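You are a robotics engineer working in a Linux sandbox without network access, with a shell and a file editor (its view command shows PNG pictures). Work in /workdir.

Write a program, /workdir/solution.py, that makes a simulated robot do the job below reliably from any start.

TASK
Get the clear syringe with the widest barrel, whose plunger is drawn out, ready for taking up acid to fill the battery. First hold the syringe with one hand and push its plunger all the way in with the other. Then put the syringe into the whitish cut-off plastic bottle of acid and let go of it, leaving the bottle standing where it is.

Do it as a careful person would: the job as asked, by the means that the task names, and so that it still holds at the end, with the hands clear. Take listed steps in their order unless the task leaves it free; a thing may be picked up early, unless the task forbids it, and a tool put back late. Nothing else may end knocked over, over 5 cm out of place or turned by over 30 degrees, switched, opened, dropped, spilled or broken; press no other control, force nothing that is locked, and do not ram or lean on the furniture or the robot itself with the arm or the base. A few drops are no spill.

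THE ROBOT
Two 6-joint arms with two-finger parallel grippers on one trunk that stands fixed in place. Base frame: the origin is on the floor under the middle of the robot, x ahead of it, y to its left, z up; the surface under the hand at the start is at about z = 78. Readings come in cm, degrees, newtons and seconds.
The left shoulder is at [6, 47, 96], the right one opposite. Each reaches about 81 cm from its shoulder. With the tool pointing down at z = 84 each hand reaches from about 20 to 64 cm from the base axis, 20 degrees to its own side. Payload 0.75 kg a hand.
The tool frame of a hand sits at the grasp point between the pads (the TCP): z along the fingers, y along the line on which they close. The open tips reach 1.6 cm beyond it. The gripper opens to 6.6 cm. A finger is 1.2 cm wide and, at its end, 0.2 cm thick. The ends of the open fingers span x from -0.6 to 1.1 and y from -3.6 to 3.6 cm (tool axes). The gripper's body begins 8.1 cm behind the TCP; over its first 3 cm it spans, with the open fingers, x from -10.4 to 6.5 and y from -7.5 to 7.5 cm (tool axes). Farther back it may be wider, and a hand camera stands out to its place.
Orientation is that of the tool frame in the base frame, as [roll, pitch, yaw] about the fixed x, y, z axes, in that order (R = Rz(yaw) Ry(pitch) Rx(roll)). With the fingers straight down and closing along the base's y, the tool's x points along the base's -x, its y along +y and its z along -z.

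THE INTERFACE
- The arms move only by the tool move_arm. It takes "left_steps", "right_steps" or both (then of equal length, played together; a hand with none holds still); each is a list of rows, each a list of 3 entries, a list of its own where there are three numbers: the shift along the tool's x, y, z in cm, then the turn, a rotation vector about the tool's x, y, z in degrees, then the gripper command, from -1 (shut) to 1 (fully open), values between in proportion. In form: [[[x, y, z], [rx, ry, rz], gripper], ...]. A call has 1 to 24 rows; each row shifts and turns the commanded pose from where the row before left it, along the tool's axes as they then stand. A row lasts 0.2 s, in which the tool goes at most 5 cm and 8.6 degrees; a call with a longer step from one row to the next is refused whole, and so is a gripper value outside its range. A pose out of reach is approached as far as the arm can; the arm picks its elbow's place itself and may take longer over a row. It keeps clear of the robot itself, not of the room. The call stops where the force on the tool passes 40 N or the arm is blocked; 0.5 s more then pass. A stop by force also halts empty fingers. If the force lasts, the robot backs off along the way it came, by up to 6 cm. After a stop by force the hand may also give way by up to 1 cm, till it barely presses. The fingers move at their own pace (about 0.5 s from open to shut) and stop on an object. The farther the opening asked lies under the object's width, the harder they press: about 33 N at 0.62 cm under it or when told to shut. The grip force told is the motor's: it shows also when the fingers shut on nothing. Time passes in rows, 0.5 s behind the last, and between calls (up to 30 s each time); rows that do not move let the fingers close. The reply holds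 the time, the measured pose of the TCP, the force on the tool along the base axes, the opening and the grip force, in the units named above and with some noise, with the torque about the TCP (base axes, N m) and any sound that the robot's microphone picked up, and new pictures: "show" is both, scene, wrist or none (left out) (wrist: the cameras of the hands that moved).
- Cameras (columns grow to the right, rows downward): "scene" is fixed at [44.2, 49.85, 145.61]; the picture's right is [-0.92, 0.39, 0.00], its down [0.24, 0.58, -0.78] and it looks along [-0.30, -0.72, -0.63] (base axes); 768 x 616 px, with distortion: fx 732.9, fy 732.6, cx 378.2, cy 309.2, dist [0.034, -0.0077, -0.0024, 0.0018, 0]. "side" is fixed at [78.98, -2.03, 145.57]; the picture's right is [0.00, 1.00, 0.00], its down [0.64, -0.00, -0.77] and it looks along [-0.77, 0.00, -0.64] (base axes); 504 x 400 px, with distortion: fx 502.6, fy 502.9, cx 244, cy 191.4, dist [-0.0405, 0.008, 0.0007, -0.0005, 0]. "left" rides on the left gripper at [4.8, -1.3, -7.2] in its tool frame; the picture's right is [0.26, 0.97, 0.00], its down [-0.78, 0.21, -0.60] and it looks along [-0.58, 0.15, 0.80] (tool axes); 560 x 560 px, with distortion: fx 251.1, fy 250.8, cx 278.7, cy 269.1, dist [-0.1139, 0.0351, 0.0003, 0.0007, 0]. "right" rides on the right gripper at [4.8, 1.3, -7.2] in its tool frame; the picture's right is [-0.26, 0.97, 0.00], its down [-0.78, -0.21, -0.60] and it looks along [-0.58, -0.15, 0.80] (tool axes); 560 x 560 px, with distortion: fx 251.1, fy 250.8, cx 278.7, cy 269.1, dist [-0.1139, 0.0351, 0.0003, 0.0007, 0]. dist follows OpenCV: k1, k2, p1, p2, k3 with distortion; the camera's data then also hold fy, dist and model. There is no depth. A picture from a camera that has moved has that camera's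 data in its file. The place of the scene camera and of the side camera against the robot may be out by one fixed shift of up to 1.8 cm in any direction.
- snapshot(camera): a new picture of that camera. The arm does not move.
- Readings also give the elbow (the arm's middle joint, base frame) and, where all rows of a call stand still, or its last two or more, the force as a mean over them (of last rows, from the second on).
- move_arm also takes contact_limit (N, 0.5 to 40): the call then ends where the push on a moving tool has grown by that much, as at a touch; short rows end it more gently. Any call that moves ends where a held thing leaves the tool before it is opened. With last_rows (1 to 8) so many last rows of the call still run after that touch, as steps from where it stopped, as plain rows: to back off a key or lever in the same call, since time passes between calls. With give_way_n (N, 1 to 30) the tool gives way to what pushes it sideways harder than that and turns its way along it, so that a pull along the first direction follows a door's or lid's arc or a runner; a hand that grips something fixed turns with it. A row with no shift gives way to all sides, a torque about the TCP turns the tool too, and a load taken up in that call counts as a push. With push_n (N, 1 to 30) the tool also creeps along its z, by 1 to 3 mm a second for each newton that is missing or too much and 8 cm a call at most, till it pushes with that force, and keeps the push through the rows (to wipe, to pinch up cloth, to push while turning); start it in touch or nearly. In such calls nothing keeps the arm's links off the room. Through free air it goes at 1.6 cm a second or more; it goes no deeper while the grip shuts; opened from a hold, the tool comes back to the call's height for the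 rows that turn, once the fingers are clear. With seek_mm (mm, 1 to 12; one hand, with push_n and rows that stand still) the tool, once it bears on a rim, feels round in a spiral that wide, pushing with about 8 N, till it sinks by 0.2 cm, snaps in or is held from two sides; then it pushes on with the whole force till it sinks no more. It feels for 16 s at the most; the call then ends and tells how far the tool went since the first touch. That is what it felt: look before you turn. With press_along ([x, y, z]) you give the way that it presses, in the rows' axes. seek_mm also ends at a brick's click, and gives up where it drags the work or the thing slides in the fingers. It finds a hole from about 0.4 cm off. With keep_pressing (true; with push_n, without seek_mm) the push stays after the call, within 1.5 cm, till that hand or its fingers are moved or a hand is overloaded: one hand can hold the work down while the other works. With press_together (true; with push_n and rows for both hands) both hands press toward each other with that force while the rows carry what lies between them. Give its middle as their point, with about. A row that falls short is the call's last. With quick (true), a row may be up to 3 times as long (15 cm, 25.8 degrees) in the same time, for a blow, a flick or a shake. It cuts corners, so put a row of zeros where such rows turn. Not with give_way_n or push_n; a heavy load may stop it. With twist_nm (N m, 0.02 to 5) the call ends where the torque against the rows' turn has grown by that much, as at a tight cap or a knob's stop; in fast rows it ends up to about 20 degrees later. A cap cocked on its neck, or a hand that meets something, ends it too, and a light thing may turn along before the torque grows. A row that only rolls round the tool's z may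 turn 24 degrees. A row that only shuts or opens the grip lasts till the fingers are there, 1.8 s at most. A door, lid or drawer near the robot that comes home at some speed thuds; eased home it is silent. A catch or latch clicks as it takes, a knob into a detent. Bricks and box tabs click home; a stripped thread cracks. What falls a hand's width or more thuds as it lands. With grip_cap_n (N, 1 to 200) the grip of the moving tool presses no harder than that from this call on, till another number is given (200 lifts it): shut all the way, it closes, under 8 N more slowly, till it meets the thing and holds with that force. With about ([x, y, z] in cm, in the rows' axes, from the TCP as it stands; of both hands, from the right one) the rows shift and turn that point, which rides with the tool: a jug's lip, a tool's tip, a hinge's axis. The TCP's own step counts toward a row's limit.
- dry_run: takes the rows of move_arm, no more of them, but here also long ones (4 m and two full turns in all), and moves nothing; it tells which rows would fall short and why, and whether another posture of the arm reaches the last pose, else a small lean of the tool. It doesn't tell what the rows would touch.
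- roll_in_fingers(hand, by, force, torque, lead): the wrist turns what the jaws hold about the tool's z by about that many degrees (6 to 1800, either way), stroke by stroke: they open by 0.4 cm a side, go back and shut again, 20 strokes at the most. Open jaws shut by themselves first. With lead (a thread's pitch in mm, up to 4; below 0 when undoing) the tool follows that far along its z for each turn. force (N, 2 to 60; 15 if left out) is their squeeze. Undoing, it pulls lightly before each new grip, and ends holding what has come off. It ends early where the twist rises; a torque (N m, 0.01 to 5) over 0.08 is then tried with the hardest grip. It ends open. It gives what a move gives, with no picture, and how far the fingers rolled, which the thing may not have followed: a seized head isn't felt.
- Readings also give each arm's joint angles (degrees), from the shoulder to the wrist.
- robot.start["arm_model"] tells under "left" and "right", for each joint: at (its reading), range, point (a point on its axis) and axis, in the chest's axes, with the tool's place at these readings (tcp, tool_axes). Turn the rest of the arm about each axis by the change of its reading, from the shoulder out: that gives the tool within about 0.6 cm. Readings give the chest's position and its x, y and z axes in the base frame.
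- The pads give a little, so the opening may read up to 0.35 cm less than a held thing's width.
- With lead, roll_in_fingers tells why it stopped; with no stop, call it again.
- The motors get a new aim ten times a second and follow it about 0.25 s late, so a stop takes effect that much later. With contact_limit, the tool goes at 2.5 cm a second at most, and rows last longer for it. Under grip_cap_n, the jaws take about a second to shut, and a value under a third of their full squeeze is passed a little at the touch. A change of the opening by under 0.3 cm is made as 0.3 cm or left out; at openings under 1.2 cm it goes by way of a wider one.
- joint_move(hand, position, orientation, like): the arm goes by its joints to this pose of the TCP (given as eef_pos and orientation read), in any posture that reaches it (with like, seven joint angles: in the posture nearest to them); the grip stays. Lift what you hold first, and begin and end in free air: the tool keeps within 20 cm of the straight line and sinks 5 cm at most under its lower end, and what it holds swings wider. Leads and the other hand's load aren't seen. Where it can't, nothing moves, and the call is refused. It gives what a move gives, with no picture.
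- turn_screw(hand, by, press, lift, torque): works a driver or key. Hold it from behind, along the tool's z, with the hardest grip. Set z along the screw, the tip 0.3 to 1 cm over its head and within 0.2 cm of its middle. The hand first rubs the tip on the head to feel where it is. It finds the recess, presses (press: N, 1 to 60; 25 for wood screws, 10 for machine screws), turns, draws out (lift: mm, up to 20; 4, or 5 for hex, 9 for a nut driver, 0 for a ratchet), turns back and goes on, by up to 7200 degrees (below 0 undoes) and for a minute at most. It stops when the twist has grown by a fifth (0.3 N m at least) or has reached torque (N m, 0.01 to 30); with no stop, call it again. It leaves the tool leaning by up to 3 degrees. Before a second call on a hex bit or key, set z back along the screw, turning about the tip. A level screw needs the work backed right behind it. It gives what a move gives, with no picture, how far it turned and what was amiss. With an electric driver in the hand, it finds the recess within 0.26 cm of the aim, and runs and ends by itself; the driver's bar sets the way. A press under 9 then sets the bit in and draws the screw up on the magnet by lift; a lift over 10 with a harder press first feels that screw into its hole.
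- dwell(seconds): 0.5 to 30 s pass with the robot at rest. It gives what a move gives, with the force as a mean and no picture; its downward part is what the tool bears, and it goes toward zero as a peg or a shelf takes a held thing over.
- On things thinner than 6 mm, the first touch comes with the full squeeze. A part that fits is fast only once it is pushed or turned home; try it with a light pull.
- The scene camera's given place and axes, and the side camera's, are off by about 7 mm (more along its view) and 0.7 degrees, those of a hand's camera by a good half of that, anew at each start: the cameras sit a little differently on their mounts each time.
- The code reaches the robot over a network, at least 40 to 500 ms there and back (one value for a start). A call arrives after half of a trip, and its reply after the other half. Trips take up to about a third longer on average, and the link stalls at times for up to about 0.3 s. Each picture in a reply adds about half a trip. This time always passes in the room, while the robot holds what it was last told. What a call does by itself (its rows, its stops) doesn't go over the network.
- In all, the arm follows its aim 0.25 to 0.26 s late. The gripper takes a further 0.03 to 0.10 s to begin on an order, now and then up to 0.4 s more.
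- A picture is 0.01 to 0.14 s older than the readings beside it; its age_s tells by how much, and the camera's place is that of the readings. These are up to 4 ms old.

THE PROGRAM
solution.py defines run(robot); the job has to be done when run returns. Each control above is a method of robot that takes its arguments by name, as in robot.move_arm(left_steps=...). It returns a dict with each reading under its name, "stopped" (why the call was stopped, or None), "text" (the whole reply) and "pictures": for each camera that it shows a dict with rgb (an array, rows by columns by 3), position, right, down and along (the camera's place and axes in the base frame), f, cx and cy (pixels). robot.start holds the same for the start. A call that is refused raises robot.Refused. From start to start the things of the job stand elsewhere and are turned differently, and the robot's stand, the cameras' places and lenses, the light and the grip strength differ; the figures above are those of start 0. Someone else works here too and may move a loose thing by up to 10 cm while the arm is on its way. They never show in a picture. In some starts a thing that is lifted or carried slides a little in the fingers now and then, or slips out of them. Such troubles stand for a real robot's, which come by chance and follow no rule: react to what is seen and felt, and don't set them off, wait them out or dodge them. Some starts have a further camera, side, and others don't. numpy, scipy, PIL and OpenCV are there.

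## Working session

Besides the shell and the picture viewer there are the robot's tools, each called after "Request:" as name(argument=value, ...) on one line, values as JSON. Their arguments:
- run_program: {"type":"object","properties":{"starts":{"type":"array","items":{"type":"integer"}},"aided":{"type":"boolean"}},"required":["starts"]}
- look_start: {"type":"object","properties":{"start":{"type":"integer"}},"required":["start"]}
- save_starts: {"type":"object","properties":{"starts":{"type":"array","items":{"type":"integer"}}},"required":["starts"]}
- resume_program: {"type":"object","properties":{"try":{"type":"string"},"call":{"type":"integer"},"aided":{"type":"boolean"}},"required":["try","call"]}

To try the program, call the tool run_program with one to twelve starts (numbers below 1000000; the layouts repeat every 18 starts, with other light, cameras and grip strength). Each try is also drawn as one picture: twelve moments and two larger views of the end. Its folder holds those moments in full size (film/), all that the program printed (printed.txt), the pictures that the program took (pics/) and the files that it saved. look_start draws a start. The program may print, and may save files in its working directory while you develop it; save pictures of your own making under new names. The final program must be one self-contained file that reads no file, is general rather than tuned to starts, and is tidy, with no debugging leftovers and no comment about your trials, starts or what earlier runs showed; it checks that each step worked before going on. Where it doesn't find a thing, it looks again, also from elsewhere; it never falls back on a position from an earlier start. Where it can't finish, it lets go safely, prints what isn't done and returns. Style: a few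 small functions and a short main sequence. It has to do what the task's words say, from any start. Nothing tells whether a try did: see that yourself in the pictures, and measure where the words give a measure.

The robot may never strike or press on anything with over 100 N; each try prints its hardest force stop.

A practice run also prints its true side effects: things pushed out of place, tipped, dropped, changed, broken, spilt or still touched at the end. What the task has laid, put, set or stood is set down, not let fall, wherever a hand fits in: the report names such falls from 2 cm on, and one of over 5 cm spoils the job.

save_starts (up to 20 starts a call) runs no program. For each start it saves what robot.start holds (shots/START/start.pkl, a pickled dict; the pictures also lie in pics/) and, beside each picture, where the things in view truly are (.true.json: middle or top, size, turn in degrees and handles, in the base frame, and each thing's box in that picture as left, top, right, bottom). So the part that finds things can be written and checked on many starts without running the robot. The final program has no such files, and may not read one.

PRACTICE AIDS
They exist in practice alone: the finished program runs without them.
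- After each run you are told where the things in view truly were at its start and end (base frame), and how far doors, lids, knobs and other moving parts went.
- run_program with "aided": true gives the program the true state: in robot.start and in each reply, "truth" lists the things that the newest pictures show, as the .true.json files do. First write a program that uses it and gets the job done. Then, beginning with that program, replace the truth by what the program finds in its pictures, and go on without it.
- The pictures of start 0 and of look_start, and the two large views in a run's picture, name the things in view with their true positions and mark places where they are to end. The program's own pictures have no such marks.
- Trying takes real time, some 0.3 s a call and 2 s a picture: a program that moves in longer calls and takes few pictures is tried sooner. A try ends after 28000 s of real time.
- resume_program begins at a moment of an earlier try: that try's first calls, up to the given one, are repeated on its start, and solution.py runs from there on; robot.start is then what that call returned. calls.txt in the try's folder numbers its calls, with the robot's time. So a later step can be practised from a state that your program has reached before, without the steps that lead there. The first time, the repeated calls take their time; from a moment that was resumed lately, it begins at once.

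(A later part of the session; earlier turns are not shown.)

```bash
cd /workdir && cat dev/base.py && cat dev/e2.py 2>/dev/null; cat dev/e3.py 2>/dev/null; cat dev/e4.py; cat dev/t6.py; cat dev/show.py; cat dev/mont.py
```

```text
import numpy as np, pickle
from scipy.spatial.transform import Rotation as Rot
np.set_printoptions(precision=2, suppress=True, linewidth=200)
UP=np.array([0,0,1.])
def unit(v): v=np.asarray(v,float); return v/np.linalg.norm(v)
def frame(z,x):
    z=unit(z); x=unit(np.asarray(x,float)-np.dot(x,z)*z); return np.column_stack([x,np.cross(z,x),z])
def turn(v): return Rot.from_rotvec(v,degrees=True).as_matrix()
LOG=[]
class Arm:
    def __init__(s,robot,name):
        s.robot,s.name=robot,name; s.read(robot.start); s.cp,s.cR=s.p.copy(),s.R.copy(); s.g=1.0 if robot.start[name+'_grasp_force']<5 else -1.
        s.shoulder=np.array([6,47 if name=='left' else -47,96.]); s.upper,s.fore,s.hand=30.58,30.0,19.98
    def read(s,r):
        s.r=r; s.p=np.array(r[s.name+'_eef_pos']); s.R=Rot.from_euler('xyz',r[s.name+'_orientation'],degrees=True).as_matrix()
    def wrist(s,p,R):
        w=p-s.hand*R[:,2]-s.shoulder; d=np.linalg.norm(w)
        bend=np.arccos(np.clip((s.fore**2+d*d-s.upper**2)/(2*s.fore*d),-1,1))
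        F=Rot.from_euler('ZY',[np.arctan2(w[1],w[0]),np.arccos(w[2]/d)+bend])
        return d,*(F.inv()*Rot.from_matrix(R)).as_euler('ZYZ',degrees=True)
    def path(s,p,R,n):
        c0,c1=s.wrist(s.cp,s.cR)[3],s.wrist(p,R)[3]; out=[(s.cp,s.cR)]
        for t in np.arange(1,n+1)/n:
            pk=s.cp+t*(p-s.cp); Rk=frame((1-t)*s.cR[:,2]+t*R[:,2],out[-1][1][:,0])
            out.append((pk,Rk@turn([0,0,c0+t*(c1-c0)-s.wrist(pk,Rk)[3]])))
        return out
    def rows(s,p,R,step):
        for n in range(1,300):
            P=s.path(p,R,n)
            rows=[[(Ra.T@(pb-pa)).tolist(),Rot.from_matrix(Ra.T@Rb).as_rotvec(degrees=True).tolist(),s.g] for (pa,Ra),(pb,Rb) in zip(P,P[1:])]
            if all(np.linalg.norm(r[0])<=step and np.linalg.norm(r[1])<=8 for r in rows): return rows
    def go(s,tag,p=None,R=None,g=None,step=2.5,wait=0,**kw):
        p=s.cp if p is None else np.array(p,float); R=s.cR if R is None else R
        if g is not None: s.g=g
        rows=s.rows(p,R,step)+[[[0,0,0],[0,0,0],s.g]]*wait
        show=kw.pop('show',None)
        for i in range(0,len(rows),24):
            k=dict(kw)
            if show and i+24>=len(rows): k['show']=show
            r=s.robot.move_arm(**{s.name+'_steps':rows[i:i+24]},**k)
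            if r['stopped']: break
        s.cp,s.cR=p,R; s.read(r)
        n=s.name
        print(tag,n,'t',r['time_s'],'p',s.p,'err',s.p-p,'rot',Rot.from_matrix(s.R@R.T).as_rotvec(degrees=True),'F',r.get(n+'_mean force',r[n+'_contact_force']),'w',r[n+'_grip_width'],r[n+'_grasp_force'],'q',np.delete(r[n+'_joint angles'],2),r['stopped'])
        if r['stopped']: s.cp,s.cR=s.p.copy(),s.R.copy()
        log(tag,n,r)
        return r
    def settle(s,p,R,tol=0.15):
        for i in range(5):
            e=p-s.p
            if np.linalg.norm(e)<tol: break
            s.go(' settle',s.cp+e,R@s.R.T@s.cR,wait=1)
def log(tag,n,r):
    T={t['name']:t for t in r.get('truth') or []}
    if r['pictures'] and 'wide syringe plunger' in T:
        t=T['wide syringe plunger']; print('      handle',t['handles'],'axis',t['axis'],'now',t['now'])
    LOG.append((tag,n,r))
def dump(): pickle.dump(LOG,open('log.pkl','wb'))
def snap(robot,c,tag='snap'):
    r=robot.snapshot(camera=c); log(tag,c,r); return r
def truth(r): return {t['name']:t for t in r['truth']}
def run(robot):
    try: run2(robot)
    finally: dump()
def run2(robot):
    LOG.append(('start','',robot.start))
    T=truth(robot.start); c=np.array(T['wide syringe']['centre']); a=np.array(T['wide syringe plunger']['axis']); a[2]=0; a=unit(a)
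    L,B=Arm(robot,'left'),Arm(robot,'right')
    for g in [0.33,-0.33,-1]: B.go('open',g=g,wait=3,show='wrist')
    B.go('park',[32,-28,108],g=-1)
    gp=c+a*2.0
    R=frame([0,0,-1],a)
    L.go('hover',[gp[0],gp[1],88],R,g=0.3,show='wrist')
    L.go('down',[gp[0],gp[1],78.6],R,step=0.7,wait=1,show='wrist')
    L.go('grip',g=-1,wait=3)
    L.go('lift',[gp[0]-2,gp[1]+4,96],R,show='wrist')
    H=np.array([42,-8,92.])
    RA=frame([0.1,-1,0],UP)
    L.go('turn',[40,8,96],RA,show='both')
    L.go('there',H,RA); L.settle(H,RA)
    r=L.go('look',show='both'); snap(robot,'side')
    t=truth(r)['wide syringe plunger']; D=np.array(t['handles'][0])
    RB=frame([0.07,0.07,-1],[-1,-0.1,0])
    for h,g in [(5,1),(4,-1),(2,-1),(0.7,-1)]:
        p=D-RB[:,2]*(h+1.6)-RB[:,0]*0.25
        print(B.wrist(p,RB))
        B.go('over',p+(B.cp-B.p if h<5 else 0),RB,g=g,wait=2); B.settle(p,RB); B.go('look',show='both'); snap(robot,'left')
    for i in range(9):
        r=B.go('push',B.cp-UP*0.9,step=0.3,wait=2,show='wrist'); snap(robot,'left')
        print('     A',r['left_eef_pos'],r['left_orientation'],r['left_mean force'])
    B.go('back',B.cp+UP*6,show='both'); snap(robot,'left')
def run(robot):
    try: run2(robot)
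    finally: dump()
def run2(robot):
    LOG.append(('start','',robot.start))
    L,B=Arm(robot,'left'),Arm(robot,'right')
    r=snap(robot,'left'); T=truth(r); t=T['wide syringe plunger']; D=np.array(t['handles'][0]); bot=np.array(T['cut-off plastic bottle']['centre'])
    RB=B.cR
    p=D-RB[:,2]*(0.0)-RB[:,0]*0.1
    B.go('open',g=0.0,wait=2)
    B.go('down',p,step=0.5,wait=1,show='wrist'); snap(robot,'left')
    B.go('down',B.cp+(p-B.p),step=0.5,wait=1,show='wrist'); snap(robot,'left')
    B.go('grip',g=-1,wait=3,show='wrist'); snap(robot,'left')
    L.go('open',g=0.5,wait=3,show='wrist'); snap(robot,'right')
    L.go('away',L.cp-L.cR[:,2]*8,show='both'); snap(robot,'right')
    L.go('away',L.cp-L.cR[:,2]*14+UP*6,show='both')
    R=frame([0.1,0.15,-1],[-1,-1,0])
    B.go('up',B.cp+[-2,-2,10],R,show='both')
    p=np.array([bot[0],bot[1],83.5])-5.2*R[:,2]
    B.go('over',[p[0],p[1],104],R,show='both'); snap(robot,'left')
    for z in [95,90,89,88.3,87.8]:
        r=B.go('down',[p[0],p[1],z],R,step=0.7,wait=2,show='both'); print(truth(r)['wide syringe'])
    r=B.go('open',g=0,wait=3,show='both'); print(truth(r)['wide syringe'],r['text'][-200:])
    r=B.go('up',B.cp+UP*12,step=1,show='both'); print(truth(r)['wide syringe'])
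    r=B.go('up',wait=10,show='both'); print(truth(r)['wide syringe'])
def run(robot):
    try: run2(robot)
    finally: dump()
def run2(robot):
    LOG.append(('start','',robot.start))
    for A in Arm(robot,'left'),Arm(robot,'right'):
        w=A.cp-20*A.cR[:,2]; R0=A.cR.copy()
        for g,ts in [(1,[15,30,45]),(-0.2,[45,30,15])]:
            for t in ts:
                R=turn([0,-t,0])@R0
                A.go('tilt',w+20*R[:,2],R,g=g,wait=2,show='wrist')
import sys,pickle,time; sys.path.insert(0,'dev')
import vis
from vis import *
from mont import mont
from scipy.optimize import least_squares
def pose(r,h): return np.array(r[h+'_eef_pos']),Rotation.from_euler('xyz',r[h+'_orientation'],degrees=True).as_matrix(),r[h+'_grip_width']/2
L=pickle.load(open(f'runs/005_start2/log.pkl','rb'))
obs={(9,1):[(504,203),(353,188),(345,190),(347,211),(439,405),(452,421),(464,423)],(9,-1):[(72,292),(186,230),(192,231),(201,253),(166,431),(155,450),(139,455)],
(10,1):[(403,223),None,(297,201),None,None,None,None],(10,-1):[(110,289),(228,219),(235,220),(241,243),(223,432),(215,448),(204,452)]}
def res(x):
    V=x[1:].reshape(-1,3);o=[]
    for (i,s),px in obs.items():
        r=L[i][2];p,R,w=pose(r,'right');v=VS[i]
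        for a,b in zip(V,px):
            if b: o+=list(v.project(p+R@((a+[0,w,0])*[1,s,1]+[0,x[0],0]))-b)
    return o
VS={i:View(L[i][2]['pictures']['right']) for i in (9,10)}
s=least_squares(res,np.zeros(22)); V=s.x[1:].reshape(-1,3); print(s.x[0],V,np.std(s.fun))
V-=[(V[2,0]+V[3,0])/2,0,(V[2,2]+V[3,2])/2-1.6]; V=V[[0,2,3,4,5,6]]
def lines(parts,count=160):
    corners=np.vstack(parts);mix=np.eye(len(corners));W=[];N=[];n=len(parts[0])
    for k in (0,n):
        for a in range(k,k+n-1):
            d=corners[a+1]-corners[a];l=np.linalg.norm(d)
            for t in np.linspace(0.15,0.85,int(3+l/12)): W.append((1-t)*mix[a]+t*mix[a+1]);N.append([d[1]/l,-d[0]/l])
    return np.array(W),np.array(N)
vis.outline=lines
S=[]
for st in (4,2,7,16):
    L=pickle.load(open(f'runs/005_start{st}/log.pkl','rb'))
    for h,idx in [('left',[1,2,3]),('left',[4,5,6]),('right',[7,8,9]),('right',[10,11,12])]:
        r=L[idx[-1]][2]; pic=dict(r['pictures'][h],rgb=np.max([L[i][2]['pictures'][h]['rgb'] for i in idx],0)); S.append((st,h,View(pic),*pose(r,h)))
def mk(p,R,w):
    def shape(P):
        Vs=V+(P[:,3:].reshape(len(P),-1,3) if P.shape[1]>3 else 0)
        return [(((Vs+[0,w,0])*[1,s,1]+P[:,None,:3])@R.T+p)[:,::-s] for s in (-1,1)]
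    return shape
for it in range(4):
    D=[];Q=[]
    for st,h,v,p,R,w in S:
        q,sc=fit(v,mk(p,R,w),[0,0,0],[.35]*3,sign=-1,rounds=14); Q.append(q)
        if it==3: print(st,h,w,q,round(sc,2))
        if w>3: D.append(fit(v,mk(p,R,w),[*q]+[0]*V.size,[1e-4]*3+[.03]*V.size,sign=-1,rounds=25,prior=0.001)[0][3:])
    V+=np.mean(D,0).reshape(-1,3)
print(V, np.mean(Q,0))
print('bundle')
Q=np.array(Q); X0=np.r_[V.ravel(),np.c_[(Q[::2]+Q[1::2])/2,np.zeros((8,3))].ravel()]
def proj(X,k):
    st,h,v,p,R,w=S[k];Vs=X[:18].reshape(-1,3);c=X[18:].reshape(-1,6)[k//2];cam=(v.place-p)@R
    return [v.project((((Vs+[0,w,0])*[1,s,1]+c[:3]-cam)@turn(c[3:]).T+cam)@R.T+p)[::-s] for s in (-1,1)]
X=X0.copy()
for it in range(5):
    M=[]
    for k in range(16):
        parts=proj(X,k);W,N=lines(parts);px=W@np.vstack(parts);rng=6 if it<2 else 3;t=np.arange(-rng,rng+.01,.1)
        P=px[:,None]+t[:,None]*N[:,None];im=np.log(S[k][2].light+40)
        g=np.nan_to_num(sample(im,P+N[:,None])-sample(im,P-N[:,None]));ok=g.max(1)>0.25
        M.append((W[ok],N[ok],P[np.arange(len(P)),g.argmax(1)][ok]))
    def res(X):
        return np.concatenate([((W@np.vstack(proj(X,k))-E)*N).sum(1) for k,(W,N,E) in enumerate(M)]+[X[18:].reshape(-1,6)[:,3:].ravel()/0.2,(X[:18]-X0[:18])*1.0,[50*(X[3]+X[6]),50*(X[5]+X[8]-3.2)]])
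    s=least_squares(res,X,loss='soft_l1',f_scale=0.5);X=s.x;print(np.median(np.abs(s.fun)),np.std(s.fun))
print(X[:18].reshape(-1,3));print(X[18:].reshape(-1,6),X[18:].reshape(-1,6).mean(0))
V=X[:18].reshape(-1,3)
for st,h,v,p,R,w in S:
    q,sc=fit(v,mk(p,R,w),[0,0,0],[.4]*3,sign=-1,rounds=16,prior=0.001);print(st,h,w,q,round(sc,2))
import sys,pickle,cv2; sys.path.insert(0,'dev')
from mont import mont
L=pickle.load(open(sys.argv[1]+'/log.pkl','rb'))
if len(sys.argv)==2:
    print([(i,t,list(r['pictures'])) for i,(t,n,r) in enumerate(L) if r['pictures']])
else:
    cols,w=int(sys.argv[2]),int(sys.argv[3])
    ims=[L[int(a.split(':')[0])][2]['pictures'][a.split(':')[1]]['rgb'][...,::-1].copy() for a in sys.argv[4:]]
    mont(ims,'dev/a.png',cols,w,sys.argv[4:])
import cv2,numpy as np,sys
def mont(files,out,cols,w,labels=None):
    ims=[]
    for i,f in enumerate(files):
        im=cv2.imread(f) if isinstance(f,str) else f
        h=int(w*im.shape[0]/im.shape[1]); im=cv2.resize(im,(w,h),interpolation=cv2.INTER_AREA if w<im.shape[1] else cv2.INTER_CUBIC)
        cv2.putText(im,str(labels[i] if labels else i),(5,20),0,0.6,(0,255,255),2)
        ims.append(im)
    H=max(i.shape[0] for i in ims)
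    ims=[np.pad(i,((0,H-i.shape[0]),(0,0),(0,0))) for i in ims]
    while len(ims)%cols: ims.append(np.zeros_like(ims[0]))
    cv2.imwrite(out,np.vstack([np.hstack(ims[i:i+cols]) for i in range(0,len(ims),cols)]))
if __name__=='__main__':
    mont(sys.argv[4:],sys.argv[1],int(sys.argv[2]),int(sys.argv[3]),[f.split('/')[-1][:-4] for f in sys.argv[4:]])
```

View /workdir/start0/pics/000_scene.png

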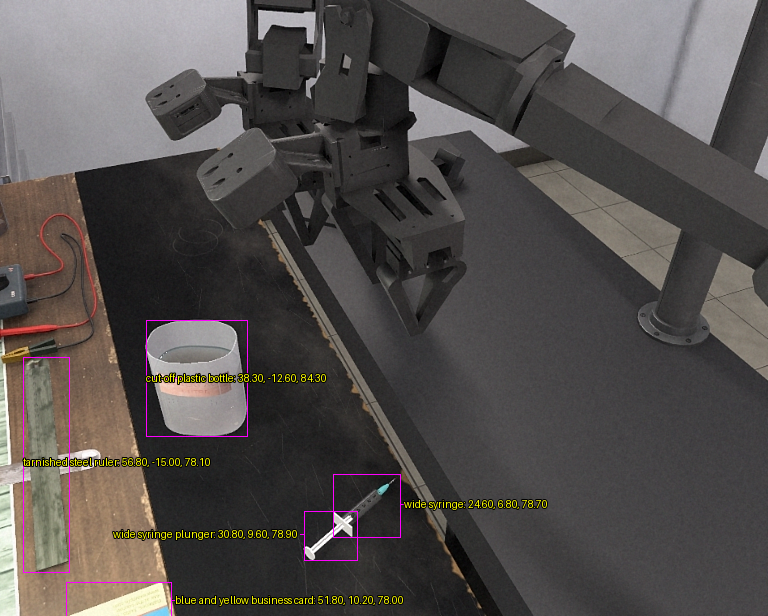

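```bash
cd /workdir && cat dev/t7.py && cat dev/vis.py | tail -20 && cat runs/003_start4/printed.txt | cut -c1-260 && python3 dev/show.py runs/003_start4 && python3 dev/show.py runs/004_start4 && ls shots/0 shots/0/pics && cat shots/0/pics/*scene.true.json | python3 -c "import json,sys; [print(t) for t in json.load(sys.stdin)]"; nproc
```

```text
import sys,pickle,time,json,glob; sys.path.insert(0,'src'); sys.path.insert(0,'dev')
from a_vision import *
np.set_printoptions(precision=1, suppress=True, linewidth=200)
cams=sys.argv[1].split(',')
for s in map(int,sys.argv[2:]):
    d=pickle.load(open(f'shots/{s}/start.pkl','rb')); T={}
    for f in glob.glob(f'shots/{s}/pics/*.true.json'):
        T.update({o['name']:o for o in json.load(open(f))['things']})
    a=np.array(T['wide syringe plunger']['axis']);fl=np.array(T['wide syringe']['centre'])+4.6*a;b=T['cut-off plastic bottle']
    card=T.get('white business card',{'centre':[0]})['centre'][0]
    line=f"{s} front {mat_front([View(p) for p in d['pictures'].values()])} {mat_front([View(d['pictures'][c]) for c in ('scene','left','right')])} ({card-31.8:.0f})"
    for c in cams:
        if c not in d['pictures']: continue
        v=View(d['pictures'][c]);t=time.time();S=search_syringe(v);t1=time.time();B=search_bottle(v);t2=time.time()
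        line+=f" | {c} S {S.score:.2f} {np.linalg.norm((S.pose.p-fl)[:2]):.1f} {np.degrees(np.arccos(np.clip(S.pose.z@unit(a),-1,1))):.0f}d {S.drawn:.1f}"
        if B.pose is not None: line+=f" B {B.score:.2f} {np.linalg.norm((B.pose.p-b['centre'])[:2]):.1f} {(np.degrees(np.arctan2(B.pose.R[1,0],B.pose.R[0,0]))-b['yaw']+90)%180-90:.0f}d"
    print(line,f'{t1-t:.1f} {t2-t1:.1f}')
        parts=[view.project(p) for p in shape(guess+tries*spread)]
        W,N=outline([p[0] for p in parts])
        px=W@np.concatenate(parts,1)
        reach=np.clip(np.std(((px-px[0])*N).sum(-1)),1.2,6)
        d=sign*np.nan_to_num(sample(view.light,px-reach*N)-sample(view.light,px+reach*N))
        sc=(d/(np.abs(d)+25)).mean(1)
        best=tries[np.argsort(prior*(tries**2).sum(1)-sc)[:n//10]]
        cov=0.7*(best-mean).T@(best-mean)/len(best)+0.3*cov; mean=best.mean(0)
    return guess+mean*spread,sc[0]
def draw(view,shape,p,zoom=3,pad=15,size=450):
    parts=[view.project(q)[0] for q in shape(np.array([p],float))]
    W,N=outline(parts,200); px=W@np.vstack(parts)
    lo,hi=px.min(0),px.max(0); c=(lo+hi)/2; r=min(max(hi-lo)/2+pad,300); z=size/2/r
    M=np.array([[z,0,size/2-z*c[0]],[0,z,size/2-z*c[1]]])
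    im=cv2.warpAffine(view.picture['rgb'][...,::-1].copy(),M,(size,size),flags=cv2.INTER_CUBIC)
    for q in px@M[:,:2].T+M[:,2]: cv2.circle(im,tuple(np.round(q).astype(int)),1,(0,0,255),-1)
    return im
def ring(r,z,n=16):
    t=np.arange(n)*2*np.pi/n; return np.column_stack([r*np.cos(t),r*np.sin(t),np.full(n,z)])
def rect(a,b,z): return np.array([[a,b,z],[-a,b,z],[-a,-b,z],[a,-b,z]])
open right t 1.6 p [ 30.29 -18.38 109.08] err [-0.02  0.01  0.  ] rot [ 0.1 -0.  -0. ] F [0.58, 1.16, 0.23] w 4.39 0.0 q [49.6  3.9 79.2  0.1 97.6 49.6] None
      handle [[46.8, -3.7, 78.9]] axis [0.38, -0.92, 0.02] now 3.5
open right t 3.2 p [ 30.33 -18.41 109.08] err [ 0.02 -0.02  0.  ] rot [-0.  -0.1 -0. ] F [-0.34, -1.48, -1.77] w 2.21 0.0 q [49.7  3.9 79.2 -0.1 97.6 49.6] None
      handle [[46.8, -3.7, 78.9]] axis [0.38, -0.92, 0.02] now 3.5
open right t 4.8 p [ 30.31 -18.39 109.08] err [0. 0. 0.] rot [-0.  -0.1 -0. ] F [0.18, 0.44, -0.41] w 0.0 21.1 q [49.7  3.9 79.2  0.  97.6 49.6] None
      handle [[46.8, -3.7, 78.9]] axis [0.38, -0.92, 0.02] now 3.5
park right t 6.3 p [ 32.1  -27.67 107.66] err [ 0.1   0.33 -0.34] rot [-0.4   0.7   0.01] F [13.3, 10.2, 8.8] w 0.0 21.4 q [36.6 -5.5 93.3 -0.1 93.8 36.5] None
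hover left t 9.9 p [43.67  3.04 88.35] err [-0.29 -0.01  0.35] rot [-0.13  0.05 -0.44] F [-20.7, 23.7, -1.9] w 4.3 0.0 q [ 49.3  54.5  36.    0.1  89.4 161.3] None
      handle [[46.8, -3.7, 78.9]] axis [0.38, -0.92, 0.02] now 3.5
down left t 13.5 p [44.07  2.61 79.59] err [ 0.11 -0.44  0.99] rot [-0.85 -0.57 -0.04] F [5.6, -7.2, 7.3] w 4.3 0.0 q [ 49.3  59.4  43.2   0.1  76.3 161.6] None
      handle [[46.8, -3.7, 78.9]] axis [0.38, -0.92, 0.02] now 3.5
grip left t 15.3 p [44.61  2.9  79.59] err [ 0.65 -0.15  0.99] rot [-1.14 -0.91  0.26] F [9.59, -8.86, 7.31] w 1.19 26.9 q [ 48.8  59.4  43.3   0.   75.8 161.4] None
lift left t 17.5 p [41.77  6.94 94.03] err [-0.19 -0.11 -1.97] rot [1.13 1.44 0.07] F [-3.1, 2.3, -9.5] w 1.19 26.9 q [ 48.1  41.5  49.5   0.4  90.7 160.6] None
      handle [[43.7, 0.3, 93.2]] axis [0.3, -0.95, -0.01] now 3.5
turn left t 22.2 p [39.95  7.81 96.73] err [-0.05 -0.19  0.73] rot [-0.46 -0.19 -0.31] F [2.8, -3.6, 6.0] w 1.19 26.9 q [ 31.   26.8 114.9 120.4  68.8  32.1] None
      handle [[40.1, 7.4, 103.8]] axis [-0.09, 0.0, 1.0] now 3.5
there left t 24.2 p [41.76 -7.76 92.33] err [-0.24  0.24  0.33] rot [-0.06 -0.08 -0.21] F [-11.8, 13.9, 4.1] w 1.19 27.3 q [ 45.9  47.2  84.  129.5  54.1  35.4] None
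 settle left t 25.2 p [42.21 -8.19 92.09] err [-0.03  0.05  0.42] rot [-0.25 -0.03 -0.12] F [-3.3, 6.0, 3.5] w 1.19 27.0 q [ 45.9  48.3  82.3 129.7  53.6  35.8] None
 settle left t 26.2 p [42.21 -8.21 92.08] err [ 0.18 -0.16  0.5 ] rot [-0.44 -0.07  0.17] F [4.9, -4.4, 3.0] w 1.19 27.2 q [ 46.   48.3  82.3 129.9  53.5  35.5] None
 settle left t 27.2 p [41.87 -7.96 91.5 ] err [ 0.05 -0.12  0.  ] rot [-0.19  0.24  0.16] F [6.2, -7.8, 0.0] w 1.19 27.0 q [ 46.   48.3  83.3 129.9  53.9  35.3] None
 settle left t 28.1 p [41.75 -7.99 91.4 ] err [-0.2  -0.11 -0.6 ] rot [ 0.3   0.74 -0.25] F [3.9, -5.2, -4.4] w 1.19 26.9 q [ 46.   48.3  83.3 129.3  53.9  35.7] None
 settle left t 29.1 p [41.85 -7.94 91.41] err [-0.35 -0.05 -1.19] rot [ 0.82  1.04 -0.36] F [2.1, -2.0, -4.8] w 1.19 26.8 q [ 45.9  48.3  83.3 129.5  53.8  35.4] None
look left t 29.9 p [41.85 -7.94 91.41] err [-0.35 -0.05 -1.19] rot [ 0.82  1.04 -0.36] F [2.15, -2.44, -5.7] w 1.19 27.0 q [ 45.9  48.3  83.3 129.5  53.8  35.4] None
      handle [[42.1, -8.4, 98.4]] axis [-0.07, -0.02, 1.0] now 3.5
      handle [[42.1, -8.4, 98.4]] axis [-0.07, -0.02, 1.0] now 3.5
(np.float64(58.100447867895916), np.float64(-0.18169029532380357), np.float64(97.53170765208772), np.float64(41.22240901272939))
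over right t 32.9 p [ 41.92  -9.11 105.38] err [ 0.03 -0.27  0.39] rot [ 0.29  0.09 -0.21] F [-18.36, -20.18, -12.35] w 6.58 0.1 q [46.5 32.2 44.3  0.1 97.8 41.1] None
 settle right t 33.9 p [ 41.79  -8.77 105.09] err [-0.07 -0.21  0.5 ] rot [ 0.49  0.18 -0.03] F [-12.2, -15.0, -5.9] w 6.58 0.0 q [46.9 32.5 44.2  0.  97.5 41.1] None
 settle right t 34.8 p [ 41.94  -8.75 104.77] err [-0.02 -0.12  0.28] rot [ 0.02 -0.11  0.09] F [-20.6, -21.4, -13.4] w 6.58 0.1 q [47.  33.  43.9 -0.7 97.6 41.1] None
 settle right t 35.8 p [ 41.91  -8.71 104.77] err [0.01 0.   0.06] rot [-0.36 -0.28  0.32] F [-13.0, -13.2, -8.4] w 6.58 0.1 q [47.  33.  43.9 -0.5 97.6 41.1] None
 settle right t 36.8 p [ 41.82  -8.65 104.77] err [-0.06  0.19 -0.15] rot [-0.29 -0.01  0.29] F [-4.4, -2.0, -3.5] w 6.58 0.0 q [46.9 33.  43.9  0.1 97.6 41.3] None
 settle right t 37.8 p [ 41.95  -8.91 104.78] err [-0.    0.12 -0.36] rot [-0.43  0.54 -0.05] F [-3.1, -2.3, -3.7] w 6.58 0.1 q [46.6 33.  43.9  0.1 97.9 41.3] None
look right t 38.6 p [ 41.95  -8.91 104.78] err [-0.    0.12 -0.36] rot [-0.43  0.54 -0.05] F [-3.51, -2.74, -2.93] w 6.58 0.1 q [46.6 33.  43.9  0.1 97.9 41.3] None
      handle [[42.2, -8.4, 98.4]] axis [-0.07, -0.02, 1.0] now 3.5
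      handle [[42.2, -8.4, 98.4]] axis [-0.07, -0.02, 1.0] now 3.5
(np.float64(57.698635342380165), np.float64(-0.18054917028342762), np.float64(95.31914150748426), np.float64(41.225938418001924))
over right t 39.9 p [ 42.09  -8.83 104.07] err [ 0.13  0.05 -0.28] rot [-0.34  0.43 -0.06] F [12.76, 13.26, 9.12] w 0.0 20.7 q [46.6 33.1 45.2 -0.1 96.6 41. ] None
 settle right t 41.1 p [ 42.11  -8.76 103.3 ] err [ 0.28  0.06 -0.98] rot [-0.79  0.96 -0.12] F [19.1, 19.6, 10.1] w 0.0 20.6 q [46.7 33.1 46.7 -0.1 95.3 41.1] None
 settle right t 42.1 p [ 41.94  -8.63 103.42] err [ 0.27  0.2  -1.55] rot [-1.12  1.29 -0.18] F [20.5, 20.0, 6.9] w 0.0 21.3 q [46.9 32.9 46.9 -0.1 95.2 41.3] None
 settle right t 43.1 p [ 41.84  -8.81 103.58] err [ 0.15  0.15 -1.96] rot [-1.76  1.8  -0.26] F [2.0, 2.3, -8.9] w 0.0 21.6 q [46.9 32.6 46.9 -0.2 95.6 41.3] None
 settle right t 44.1 p [ 41.95  -8.64 104.37] err [ 0.14  0.28 -1.58] rot [-1.21  1.21  0.15] F [19.5, 21.0, 9.3] w 0.0 20.9 q [46.9 32.  46.7 -0.2 95.  40.8] None
 settle right t 45.1 p [ 41.85  -8.75 104.36] err [ 0.03  0.3  -1.21] rot [-0.97  0.9   0.43] F [0.6, 2.7, -3.6] w 0.0 20.4 q [46.9 31.9 46.7 -0.2 95.4 41. ] None
look right t 45.8 p [ 41.85  -8.75 104.36] err [ 0.03  0.3  -1.21] rot [-0.97  0.9   0.43] F [1.17, 1.71, -3.99] w 0.0 20.5 q [46.9 31.9 46.7 -0.2 95.4 41. ] None
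      handle [[42.2, -8.4, 98.4]] axis [-0.07, -0.02, 1.0] now 3.5
      handle [[42.2, -8.4, 98.4]] axis [-0.07, -0.02, 1.0] now 3.5
(np.float64(56.93920860197042), np.float64(-0.1791144293375837), np.float64(91.22288959547647), np.float64(41.231798350991276))
over right t 47.2 p [ 41.97  -8.79 103.49] err [-0.1   0.13  0.28] rot [ 0.01 -0.04  0.06] F [5.71, 6.83, 6.28] w 0.0 21.1 q [46.8 32.  48.3 -0.1 94.  41.1] None
 settle right t 48.2 p [ 42.08  -8.61 101.98] err [-0.11  0.15  0.25] rot [ 0.01 -0.07  0.23] F [6.5, 9.2, 7.6] w 0.0 20.9 q [46.8 32.  51.1 -0.1 91.3 41. ] None
look right t 49.0 p [ 42.08  -8.61 101.96] err [-0.11  0.15  0.23] rot [ 0.01 -0.07  0.23] F [7.57, 8.39, 8.19] w 0.0 20.5 q [46.8 32.  51.2 -0.1 91.2 41. ] None
      handle [[42.2, -8.4, 98.4]] axis [-0.07, -0.02, 1.0] now 3.5
      handle [[42.2, -8.4, 98.4]] axis [-0.07, -0.02, 1.0] now 3.5
(np.float64(56.47809396145051), np.float64(-0.17866594593322005), np.float64(88.74078832073748), np.float64(41.23499087549303))
over right t 50.4 p [ 42.2   -8.52 100.86] err [-0.1   0.17  0.39] rot [ 0.01 -0.04  0.16] F [6.28, 7.37, 7.93] w 0.0 20.8 q [46.8 32.  53.3 -0.1 89.  41. ] None
 settle right t 51.4 p [ 42.21  -8.51 100.55] err [-0.08  0.19  0.23] rot [ 0.01 -0.07  0.33] F [7.4, 8.6, 7.9] w 0.0 20.8 q [46.8 32.  53.8 -0.1 88.5 41. ] None
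 settle right t 52.3 p [ 42.23  -8.53 100.51] err [-0.04  0.2   0.03] rot [0.11 0.   0.3 ] F [3.7, 4.6, 3.9] w 0.0 20.8 q [46.8 32.  54.  -0.1 88.4 41.2] None
 settle right t 53.3 p [ 42.23  -8.53 100.52] err [ 0.    0.21 -0.16] rot [0.2  0.08 0.27] F [6.5, 7.6, 4.2] w 0.0 20.6 q [46.8 32.  53.9 -0.1 88.4 41.2] None
 settle right t 54.3 p [ 42.1   -8.69 100.5 ] err [-0.08  0.05 -0.36] rot [-0.23  0.5   0.2 ] F [-9.3, -9.3, -5.4] w 0.0 21.0 q [46.8 32.  54.  -0.2 89.  41.2] None
 settle right t 55.3 p [ 42.11  -8.69 100.69] err [-0.16 -0.1  -0.38] rot [-0.57  0.84  0.15] F [-10.4, -11.5, -5.2] w 0.0 20.8 q [46.8 32.  53.6 -0.2 89.3 41.2] None
look right t 56.0 p [ 42.11  -8.69 100.69] err [-0.16 -0.1  -0.38] rot [-0.57  0.84  0.15] F [-10.78, -11.91, -6.21] w 0.0 21.2 q [46.8 32.  53.6 -0.2 89.3 41.2] None
      handle [[42.2, -8.4, 98.4]] axis [-0.07, -0.02, 1.0] now 3.5
      handle [[42.2, -8.4, 98.4]] axis [-0.07, -0.02, 1.0] now 3.5
push right t 58.1 p [ 42.31  -8.44 100.22] err [0.04 0.15 0.05] rot [-0.01  0.28  0.09] F [9.62, 10.23, 7.67] w 0.0 20.9 q [46.8 32.  54.5 -0.2 87.6 41.2] None
      handle [[42.2, -8.4, 98.4]] axis [-0.07, -0.02, 1.0] now 3.5
      handle [[42.2, -8.4, 98.4]] axis [-0.07, -0.02, 1.0] now 3.5
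     A [41.88, -7.92, 91.41] [156.7, -89.4, -61.1] [2.2, -2.07, -5.74]
push right t 60.1 p [42.4  -8.43 99.32] err [0.13 0.16 0.05] rot [-0.    0.18  0.09] F [14.58, 14.49, 11.18] w 0.0 20.9 q [46.7 32.  56.2 -0.2 85.8 41.2] None
      handle [[42.3, -8.4, 97.5]] axis [-0.07, -0.02, 1.0] now 2.74
      handle [[42.3, -8.4, 97.5]] axis [-0.07, -0.02, 1.0] now 2.74
     A [41.96, -7.85, 91.28] [177.5, -89.1, -81.9] [3.17, -2.98, -6.25]
push right t 62.0 p [42.44 -8.41 98.43] err [0.17 0.18 0.06] rot [-0.    0.18  0.09] F [14.31, 14.46, 10.55] w 0.0 20.8 q [46.7 32.1 57.9 -0.2 84.  41.2] None
      handle [[42.3, -8.4, 96.7]] axis [-0.07, -0.02, 1.0] now 1.87
      handle [[42.3, -8.4, 96.7]] axis [-0.07, -0.02, 1.0] now 1.87
     A [41.95, -7.85, 91.28] [-179.8, -89.0, -84.6] [2.79, -2.73, -6.34]
push right t 63.9 p [42.49 -8.4  97.68] err [0.22 0.19 0.21] rot [0.1  0.09 0.09] F [14.13, 14.04, 10.37] w 0.0 21.1 q [46.7 32.1 59.3 -0.2 82.5 41.2] None
      handle [[42.4, -8.4, 95.9]] axis [-0.07, -0.02, 1.0] now 1.11
      handle [[42.4, -8.4, 95.9]] axis [-0.07, -0.02, 1.0] now 1.11
     A [41.93, -7.86, 91.27] [-178.9, -89.0, -85.5] [2.67, -2.81, -6.27]
push right t 65.9 p [42.51 -8.39 96.82] err [0.24 0.2  0.25] rot [0.21 0.   0.1 ] F [13.04, 13.02, 9.89] w 0.0 20.8 q [46.7 32.1 60.9 -0.2 80.7 41.2] None
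      handle [[42.4, -8.4, 95.1]] axis [-0.07, -0.02, 1.0] now 0.26
      handle [[42.4, -8.4, 95.1]] axis [-0.07, -0.02, 1.0] now 0.26
     A [41.89, -7.86, 91.25] [-178.5, -89.0, -86.0] [3.08, -2.87, -6.46]
push right t 67.8 p [42.57 -8.37 96.4 ] err [0.3  0.22 0.73] rot [ 0.44 -0.28  0.12] F [16.11, 15.22, 14.93] w 0.0 20.4 q [46.7 32.1 61.8 -0.3 79.4 41.2] None
      handle [[42.5, -8.3, 94.6]] axis [-0.08, -0.03, 1.0] now -0.0
      handle [[42.5, -8.3, 94.6]] axis [-0.08, -0.03, 1.0] now -0.0
     A [41.98, -7.78, 91.08] [-173.9, -88.6, -90.5] [3.09, -2.34, -6.87]
push right t 69.8 p [42.62 -8.3  96.11] err [0.35 0.29 1.34] rot [ 1.   -0.93  0.07] F [14.99, 13.5, 18.22] w 0.0 20.1 q [46.7 31.6 63.2 -0.4 77.7 41.3] None
      handle [[42.6, -8.2, 94.4]] axis [-0.07, -0.04, 1.0] now -0.0
      handle [[42.6, -8.2, 94.4]] axis [-0.07, -0.04, 1.0] now -0.0
     A [42.04, -7.7, 90.85] [-175.1, -88.1, -89.1] [2.39, -0.89, -7.33]
push right t 71.7 p [42.61 -8.27 95.71] err [0.34 0.32 1.84] rot [ 1.43 -1.29  0.01] F [14.14, 13.13, 20.02] w 0.0 20.8 q [46.8 31.3 64.6 -0.4 76.1 41.4] None
      handle [[42.6, -8.2, 93.9]] axis [-0.07, -0.05, 1.0] now -0.0
      handle [[42.6, -8.2, 93.9]] axis [-0.07, -0.05, 1.0] now -0.0
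     A [42.04, -7.65, 90.41] [-177.7, -87.7, -86.6] [2.03, -0.61, -8.89]
push right t 73.6 p [42.65 -8.16 95.27] err [0.38 0.43 2.3 ] rot [ 1.76 -1.67 -0.05] F [12.73, 11.54, 22.33] w 0.0 20.7 q [46.8 31.2 65.6 -0.4 74.7 41.5] None
      handle [[42.6, -8.1, 93.5]] axis [-0.08, -0.06, 1.0] now -0.0
      handle [[42.6, -8.1, 93.5]] axis [-0.08, -0.06, 1.0] now -0.0
     A [42.11, -7.51, 89.99] [-175.2, -87.2, -88.9] [2.08, -0.27, -9.93]
back right t 74.9 p [42.15 -8.63 99.09] err [-0.12 -0.04  0.12] rot [-0.09  0.08 -0.12] F [-15.6, -17.6, -7.6] w 0.0 20.5 q [46.9 31.2 58.  -0.4 84.8 41.6] None
      handle [[42.4, -8.3, 94.0]] axis [-0.07, -0.03, 1.0] now -0.0
      handle [[42.4, -8.3, 94.0]] axis [-0.07, -0.03, 1.0] now -0.0
[(0, 'start', ['scene', 'right', 'left', 'side']), (1, 'open', ['right']), (2, 'open', ['right']), (3, 'open', ['right']), (5, 'hover', ['left']), (6, 'down', ['left']), (8, 'lift', ['left']), (9, 'turn', ['scene', 'left']), (16, 'look', ['scene', 'left']), (17, 'snap', ['side']), (24, 'look', ['scene', 'right']), (25, 'snap', ['left']), (32, 'look', ['scene', 'right']), (33, 'snap', ['left']), (36, 'look', ['scene', 'right']), (37, 'snap', ['left']), (44, 'look', ['scene', 'right']), (45, 'snap', ['left']), (46, 'push', ['right']), (47, 'snap', ['left']), (48, 'push', ['right']), (49, 'snap', ['left']), (50, 'push', ['right']), (51, 'snap', ['left']), (52, 'push', ['right']), (53, 'snap', ['left']), (54, 'push', ['right']), (55, 'snap', ['left']), (56, 'push', ['right']), (57, 'snap', ['left']), (58, 'push', ['right']), (59, 'snap', ['left']), (60, 'push', ['right']), (61, 'snap', ['left']), (62, 'push', ['right']), (63, 'snap', ['left']), (64, 'back', ['scene', 'right']), (65, 'snap', ['left'])]
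[(0, 'start', ['left']), (1, 'snap', ['left']), (3, 'down', ['right']), (4, 'snap', ['left']), (5, 'down', ['right']), (6, 'snap', ['left']), (7, 'grip', ['right']), (8, 'snap', ['left']), (9, 'open', ['left']), (10, 'snap', ['right']), (11, 'away', ['scene', 'left']), (12, 'snap', ['right']), (13, 'away', ['scene', 'left']), (14, 'up', ['scene', 'right']), (15, 'over', ['scene', 'right']), (16, 'snap', ['left']), (17, 'down', ['scene', 'right']), (18, 'down', ['scene', 'right']), (19, 'down', ['scene', 'right']), (20, 'down', ['scene', 'right']), (21, 'down', ['scene', 'right']), (22, 'open', ['scene', 'right']), (23, 'up', ['scene', 'right']), (24, 'up', ['scene', 'right'])]
shots/0:
pics
start.pkl

shots/0/pics:
000_left.json
000_left.png
000_left.true.json
000_right.json
000_right.png
000_right.true.json
000_scene.json
000_scene.png
000_scene.true.json
000_side.json
000_side.png
000_side.true.json
time_s
things
2
```

```bash
cd /workdir && python3 dev/show.py runs/003_start4 4 420 5:left 6:left 8:left 16:left 24:right 32:right 36:right 44:right 33:left 45:left 57:left 65:left && cp dev/a.png dev/b.png && python3 dev/show.py runs/004_start4 4 420 3:right 4:left 7:right 8:left 12:right 15:right 17:right 18:right 19:right 23:right 24:right 24:scene; cat runs/004_start4/printed.txt | cut -c1-330
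```

```text
      handle [[42.4, -8.3, 94.0]] axis [-0.07, -0.03, 1.0] now -0.0
open right t 76.6 p [42.14 -8.59 99.36] err [-0.01  0.02  0.19] rot [0.09 0.11 0.01] F [-15.35, -16.57, -6.97] w 3.3 0.0 q [46.9 31.2 57.5 -0.3 85.3 41.6] None
down right t 79.6 p [42.55 -7.96 94.75] err [0.05 0.33 0.74] rot [ 0.63 -0.35 -0.05] F [4.3, 3.1, 7.6] w 3.3 0.1 q [47.  33.  63.4 -0.3 76.9 41.8] None
      handle [[42.4, -8.3, 94.0]] axis [-0.07, -0.03, 1.0] now -0.0
      handle [[42.4, -8.3, 94.0]] axis [-0.07, -0.03, 1.0] now -0.0
down right t 81.0 p [42.39 -8.15 93.67] err [-0.06  0.47  0.4 ] rot [ 0.32 -0.17 -0.07] F [4.8, 6.2, 4.8] w 3.3 0.1 q [47.  33.  65.4 -0.3 75.2 41.8] None
      handle [[42.4, -8.3, 94.0]] axis [-0.07, -0.03, 1.0] now -0.0
      handle [[42.4, -8.3, 94.0]] axis [-0.07, -0.03, 1.0] now -0.0
grip right t 82.7 p [42.43 -8.08 93.64] err [-0.02  0.54  0.37] rot [ 0.43 -0.36  0.43] F [9.3, 10.43, 8.66] w 1.57 27.2 q [47.  33.  65.5 -0.3 74.9 41.4] None
      handle [[42.4, -8.3, 93.9]] axis [-0.06, -0.04, 1.0] now -0.0
      handle [[42.4, -8.3, 93.9]] axis [-0.06, -0.04, 1.0] now -0.0
open left t 84.4 p [41.79 -7.78 90.44] err [0.01 0.02 0.  ] rot [0.05 0.12 0.  ] F [-1.78, 0.17, -6.58] w 4.99 0.0 q [ 45.9  48.9  83.7 129.6  53.5  35.1] None
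      handle [[42.3, -8.4, 93.9]] axis [-0.06, -0.04, 1.0] now -0.0
      handle [[42.3, -8.4, 93.9]] axis [-0.06, -0.04, 1.0] now -0.0
away left t 86.0 p [41.35 -0.16 91.18] err [ 0.38 -0.32  0.54] rot [-0.96  0.16  0.11] F [12.2, -10.4, -9.6] w 4.99 0.0 q [ 39.4  41.1 100.  127.9  63.1  30.4] None
      handle [[42.3, -8.4, 93.8]] axis [-0.06, -0.04, 1.0] now -0.0
      handle [[42.3, -8.4, 93.8]] axis [-0.06, -0.04, 1.0] now -0.0
away left t 88.2 p [39.96 13.85 97.7 ] err [ 0.4  -0.23  0.72] rot [-1.79 -0.24  0.11] F [12.4, -7.3, -7.3] w 4.99 0.0 q [ 22.6  21.8 121.6 113.8  73.9  33.5] None
      handle [[42.3, -8.4, 93.8]] axis [-0.06, -0.04, 1.0] now -0.0
up right t 89.8 p [ 40.44 -10.27 101.35] err [-0.01  0.35 -1.92] rot [-1.66  1.33 -0.38] F [-1.4, -0.8, -10.3] w 1.48 27.2 q [46.2 23.9 65.9  1.6 82.3  1.6] None
      handle [[40.4, -10.6, 101.6]] axis [-0.07, -0.08, 0.99] now -0.0
over right t 91.5 p [ 29.58 -12.34 103.17] err [ 0.29  0.53 -0.83] rot [-0.96  0.61  0.02] F [11.7, 16.1, 5.7] w 1.48 27.1 q [55.7  5.6 88.9  0.1 76.4 10.8] None
      handle [[29.5, -12.7, 103.4]] axis [-0.09, -0.09, 0.99] now -0.0
      handle [[29.5, -12.8, 103.4]] axis [-0.09, -0.09, 0.99] now -0.0
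down right t 95.3 p [ 29.35 -12.55  95.73] err [0.06 0.32 0.73] rot [ 0.72 -0.53 -0.02] F [2.64, 1.48, 6.86] w 1.48 27.5 q [ 55.8   6.7 102.3   0.1  60.   10.9] None
      handle [[29.3, -12.9, 96.0]] axis [-0.11, -0.12, 0.99] now -0.0
{'name': 'wide syringe', 'centre': [30.0, -12.2, 90.3], 'size': [9.2, 2.8, 1.6], 'yaw': 48.0, 'tilt': 89, 'foot_top_z': [85.5, 95.0]}
down right t 98.0 p [ 29.36 -12.48  90.77] err [0.07 0.39 0.77] rot [ 0.72 -0.53 -0.02] F [1.55, 2.67, 6.93] w 1.48 27.1 q [ 55.9  10.5 107.4   0.1  51.   10.9] None
      handle [[29.4, -12.9, 91.1]] axis [-0.11, -0.12, 0.99] now -0.0
{'name': 'wide syringe', 'centre': [30.0, -12.2, 85.4], 'size': [9.2, 2.8, 1.6], 'yaw': 48.0, 'tilt': 89, 'foot_top_z': [80.6, 90.2]}
down right t 99.5 p [ 29.41 -12.42  89.71] err [0.12 0.45 0.71] rot [ 0.72 -0.53 -0.02] F [2.2, 2.63, 7.23] w 1.48 27.5 q [ 55.9  11.6 108.1   0.1  49.2  10.9] None
      handle [[29.4, -12.8, 90.1]] axis [-0.11, -0.12, 0.99] now -0.0
{'name': 'wide syringe', 'centre': [30.1, -12.1, 84.4], 'size': [9.2, 2.8, 1.6], 'yaw': 48.0, 'tilt': 89, 'foot_top_z': [79.6, 89.1]}
down right t 100.9 p [ 29.44 -12.39  89.03] err [0.15 0.48 0.73] rot [ 0.72 -0.53 -0.02] F [2.61, 2.42, 6.84] w 1.48 27.0 q [ 55.9  12.3 108.6   0.1  48.1  11. ] None
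      handle [[29.5, -12.8, 89.5]] axis [-0.11, -0.12, 0.99] now -0.0
{'name': 'wide syringe', 'centre': [30.1, -12.1, 83.7], 'size': [9.2, 2.8, 1.6], 'yaw': 48.0, 'tilt': 89, 'foot_top_z': [79.0, 88.5]}
down right t 102.2 p [ 29.45 -12.32  88.55] err [0.16 0.55 0.75] rot [ 0.79 -0.6  -0.02] F [2.64, 2.54, 7.24] w 1.48 26.8 q [ 55.9  12.8 108.9   0.1  47.1  11. ] None
      handle [[29.5, -12.7, 89.0]] axis [-0.11, -0.12, 0.99] now 0.0
{'name': 'wide syringe', 'centre': [30.1, -12.0, 83.3], 'size': [9.2, 2.8, 1.6], 'yaw': 48.0, 'tilt': 89, 'foot_top_z': [78.5, 88.1]}
open right t 108.4 p [ 29.38 -12.23  88.61] err [0.09 0.64 0.81] rot [ 0.93 -0.61  0.  ] F [2.35, 4.79, 10.68] w 2.22 0.1 q [ 56.   12.8 108.9   0.1  47.   11.1] None
      handle [[27.0, -15.1, 88.8]] axis [-0.57, -0.57, 0.6] now -0.0
{'name': 'wide syringe', 'centre': [30.3, -11.8, 85.4], 'size': [9.2, 2.8, 1.6], 'yaw': 45.0, 'tilt': 99, 'foot_top_z': [81.4, 89.3]} 3.0, -36.72, 123.91]
right joints allow a turn about the tool's z of: [160.0, -180.0]
chest position: [-0.01, 0.03, 95.99]
chest axes: [[1.0, 0.0, 0.0001], [0.0, 1.0, -0.0001], [-0.0001, 0.0001, 1.0]]
up right t 111.5 p [ 29.09 -12.74  98.36] err [-0.2   0.13 -1.44] rot [-1.52  1.04  0.  ] F [-0.2, -1.1, -10.1] w 3.29 0.0 q [56.   6.4 97.1  0.1 68.2 11.2] None
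      handle [[26.5, -15.9, 88.8]] axis [-0.55, -0.58, 0.6] now -0.0
{'name': 'wide syringe', 'centre': [29.7, -12.5, 85.4], 'size': [9.2, 2.8, 1.6], 'yaw': 47.0, 'tilt': 100, 'foot_top_z': [81.4, 89.3]}
up right t 114.4 p [ 29.09 -12.74  98.38] err [-0.2   0.13 -1.42] rot [-1.52  1.04  0.  ] F [0.19, -0.85, -9.93] w 3.29 0.1 q [56.   6.4 97.   0.1 68.2 11.2] None
      handle [[26.5, -15.9, 88.8]] axis [-0.55, -0.58, 0.6] now -0.0
{'name': 'wide syringe', 'centre': [29.7, -12.5, 85.4], 'size': [9.2, 2.8, 1.6], 'yaw': 47.0, 'tilt': 100, 'foot_top_z': [81.4, 89.3]}
```

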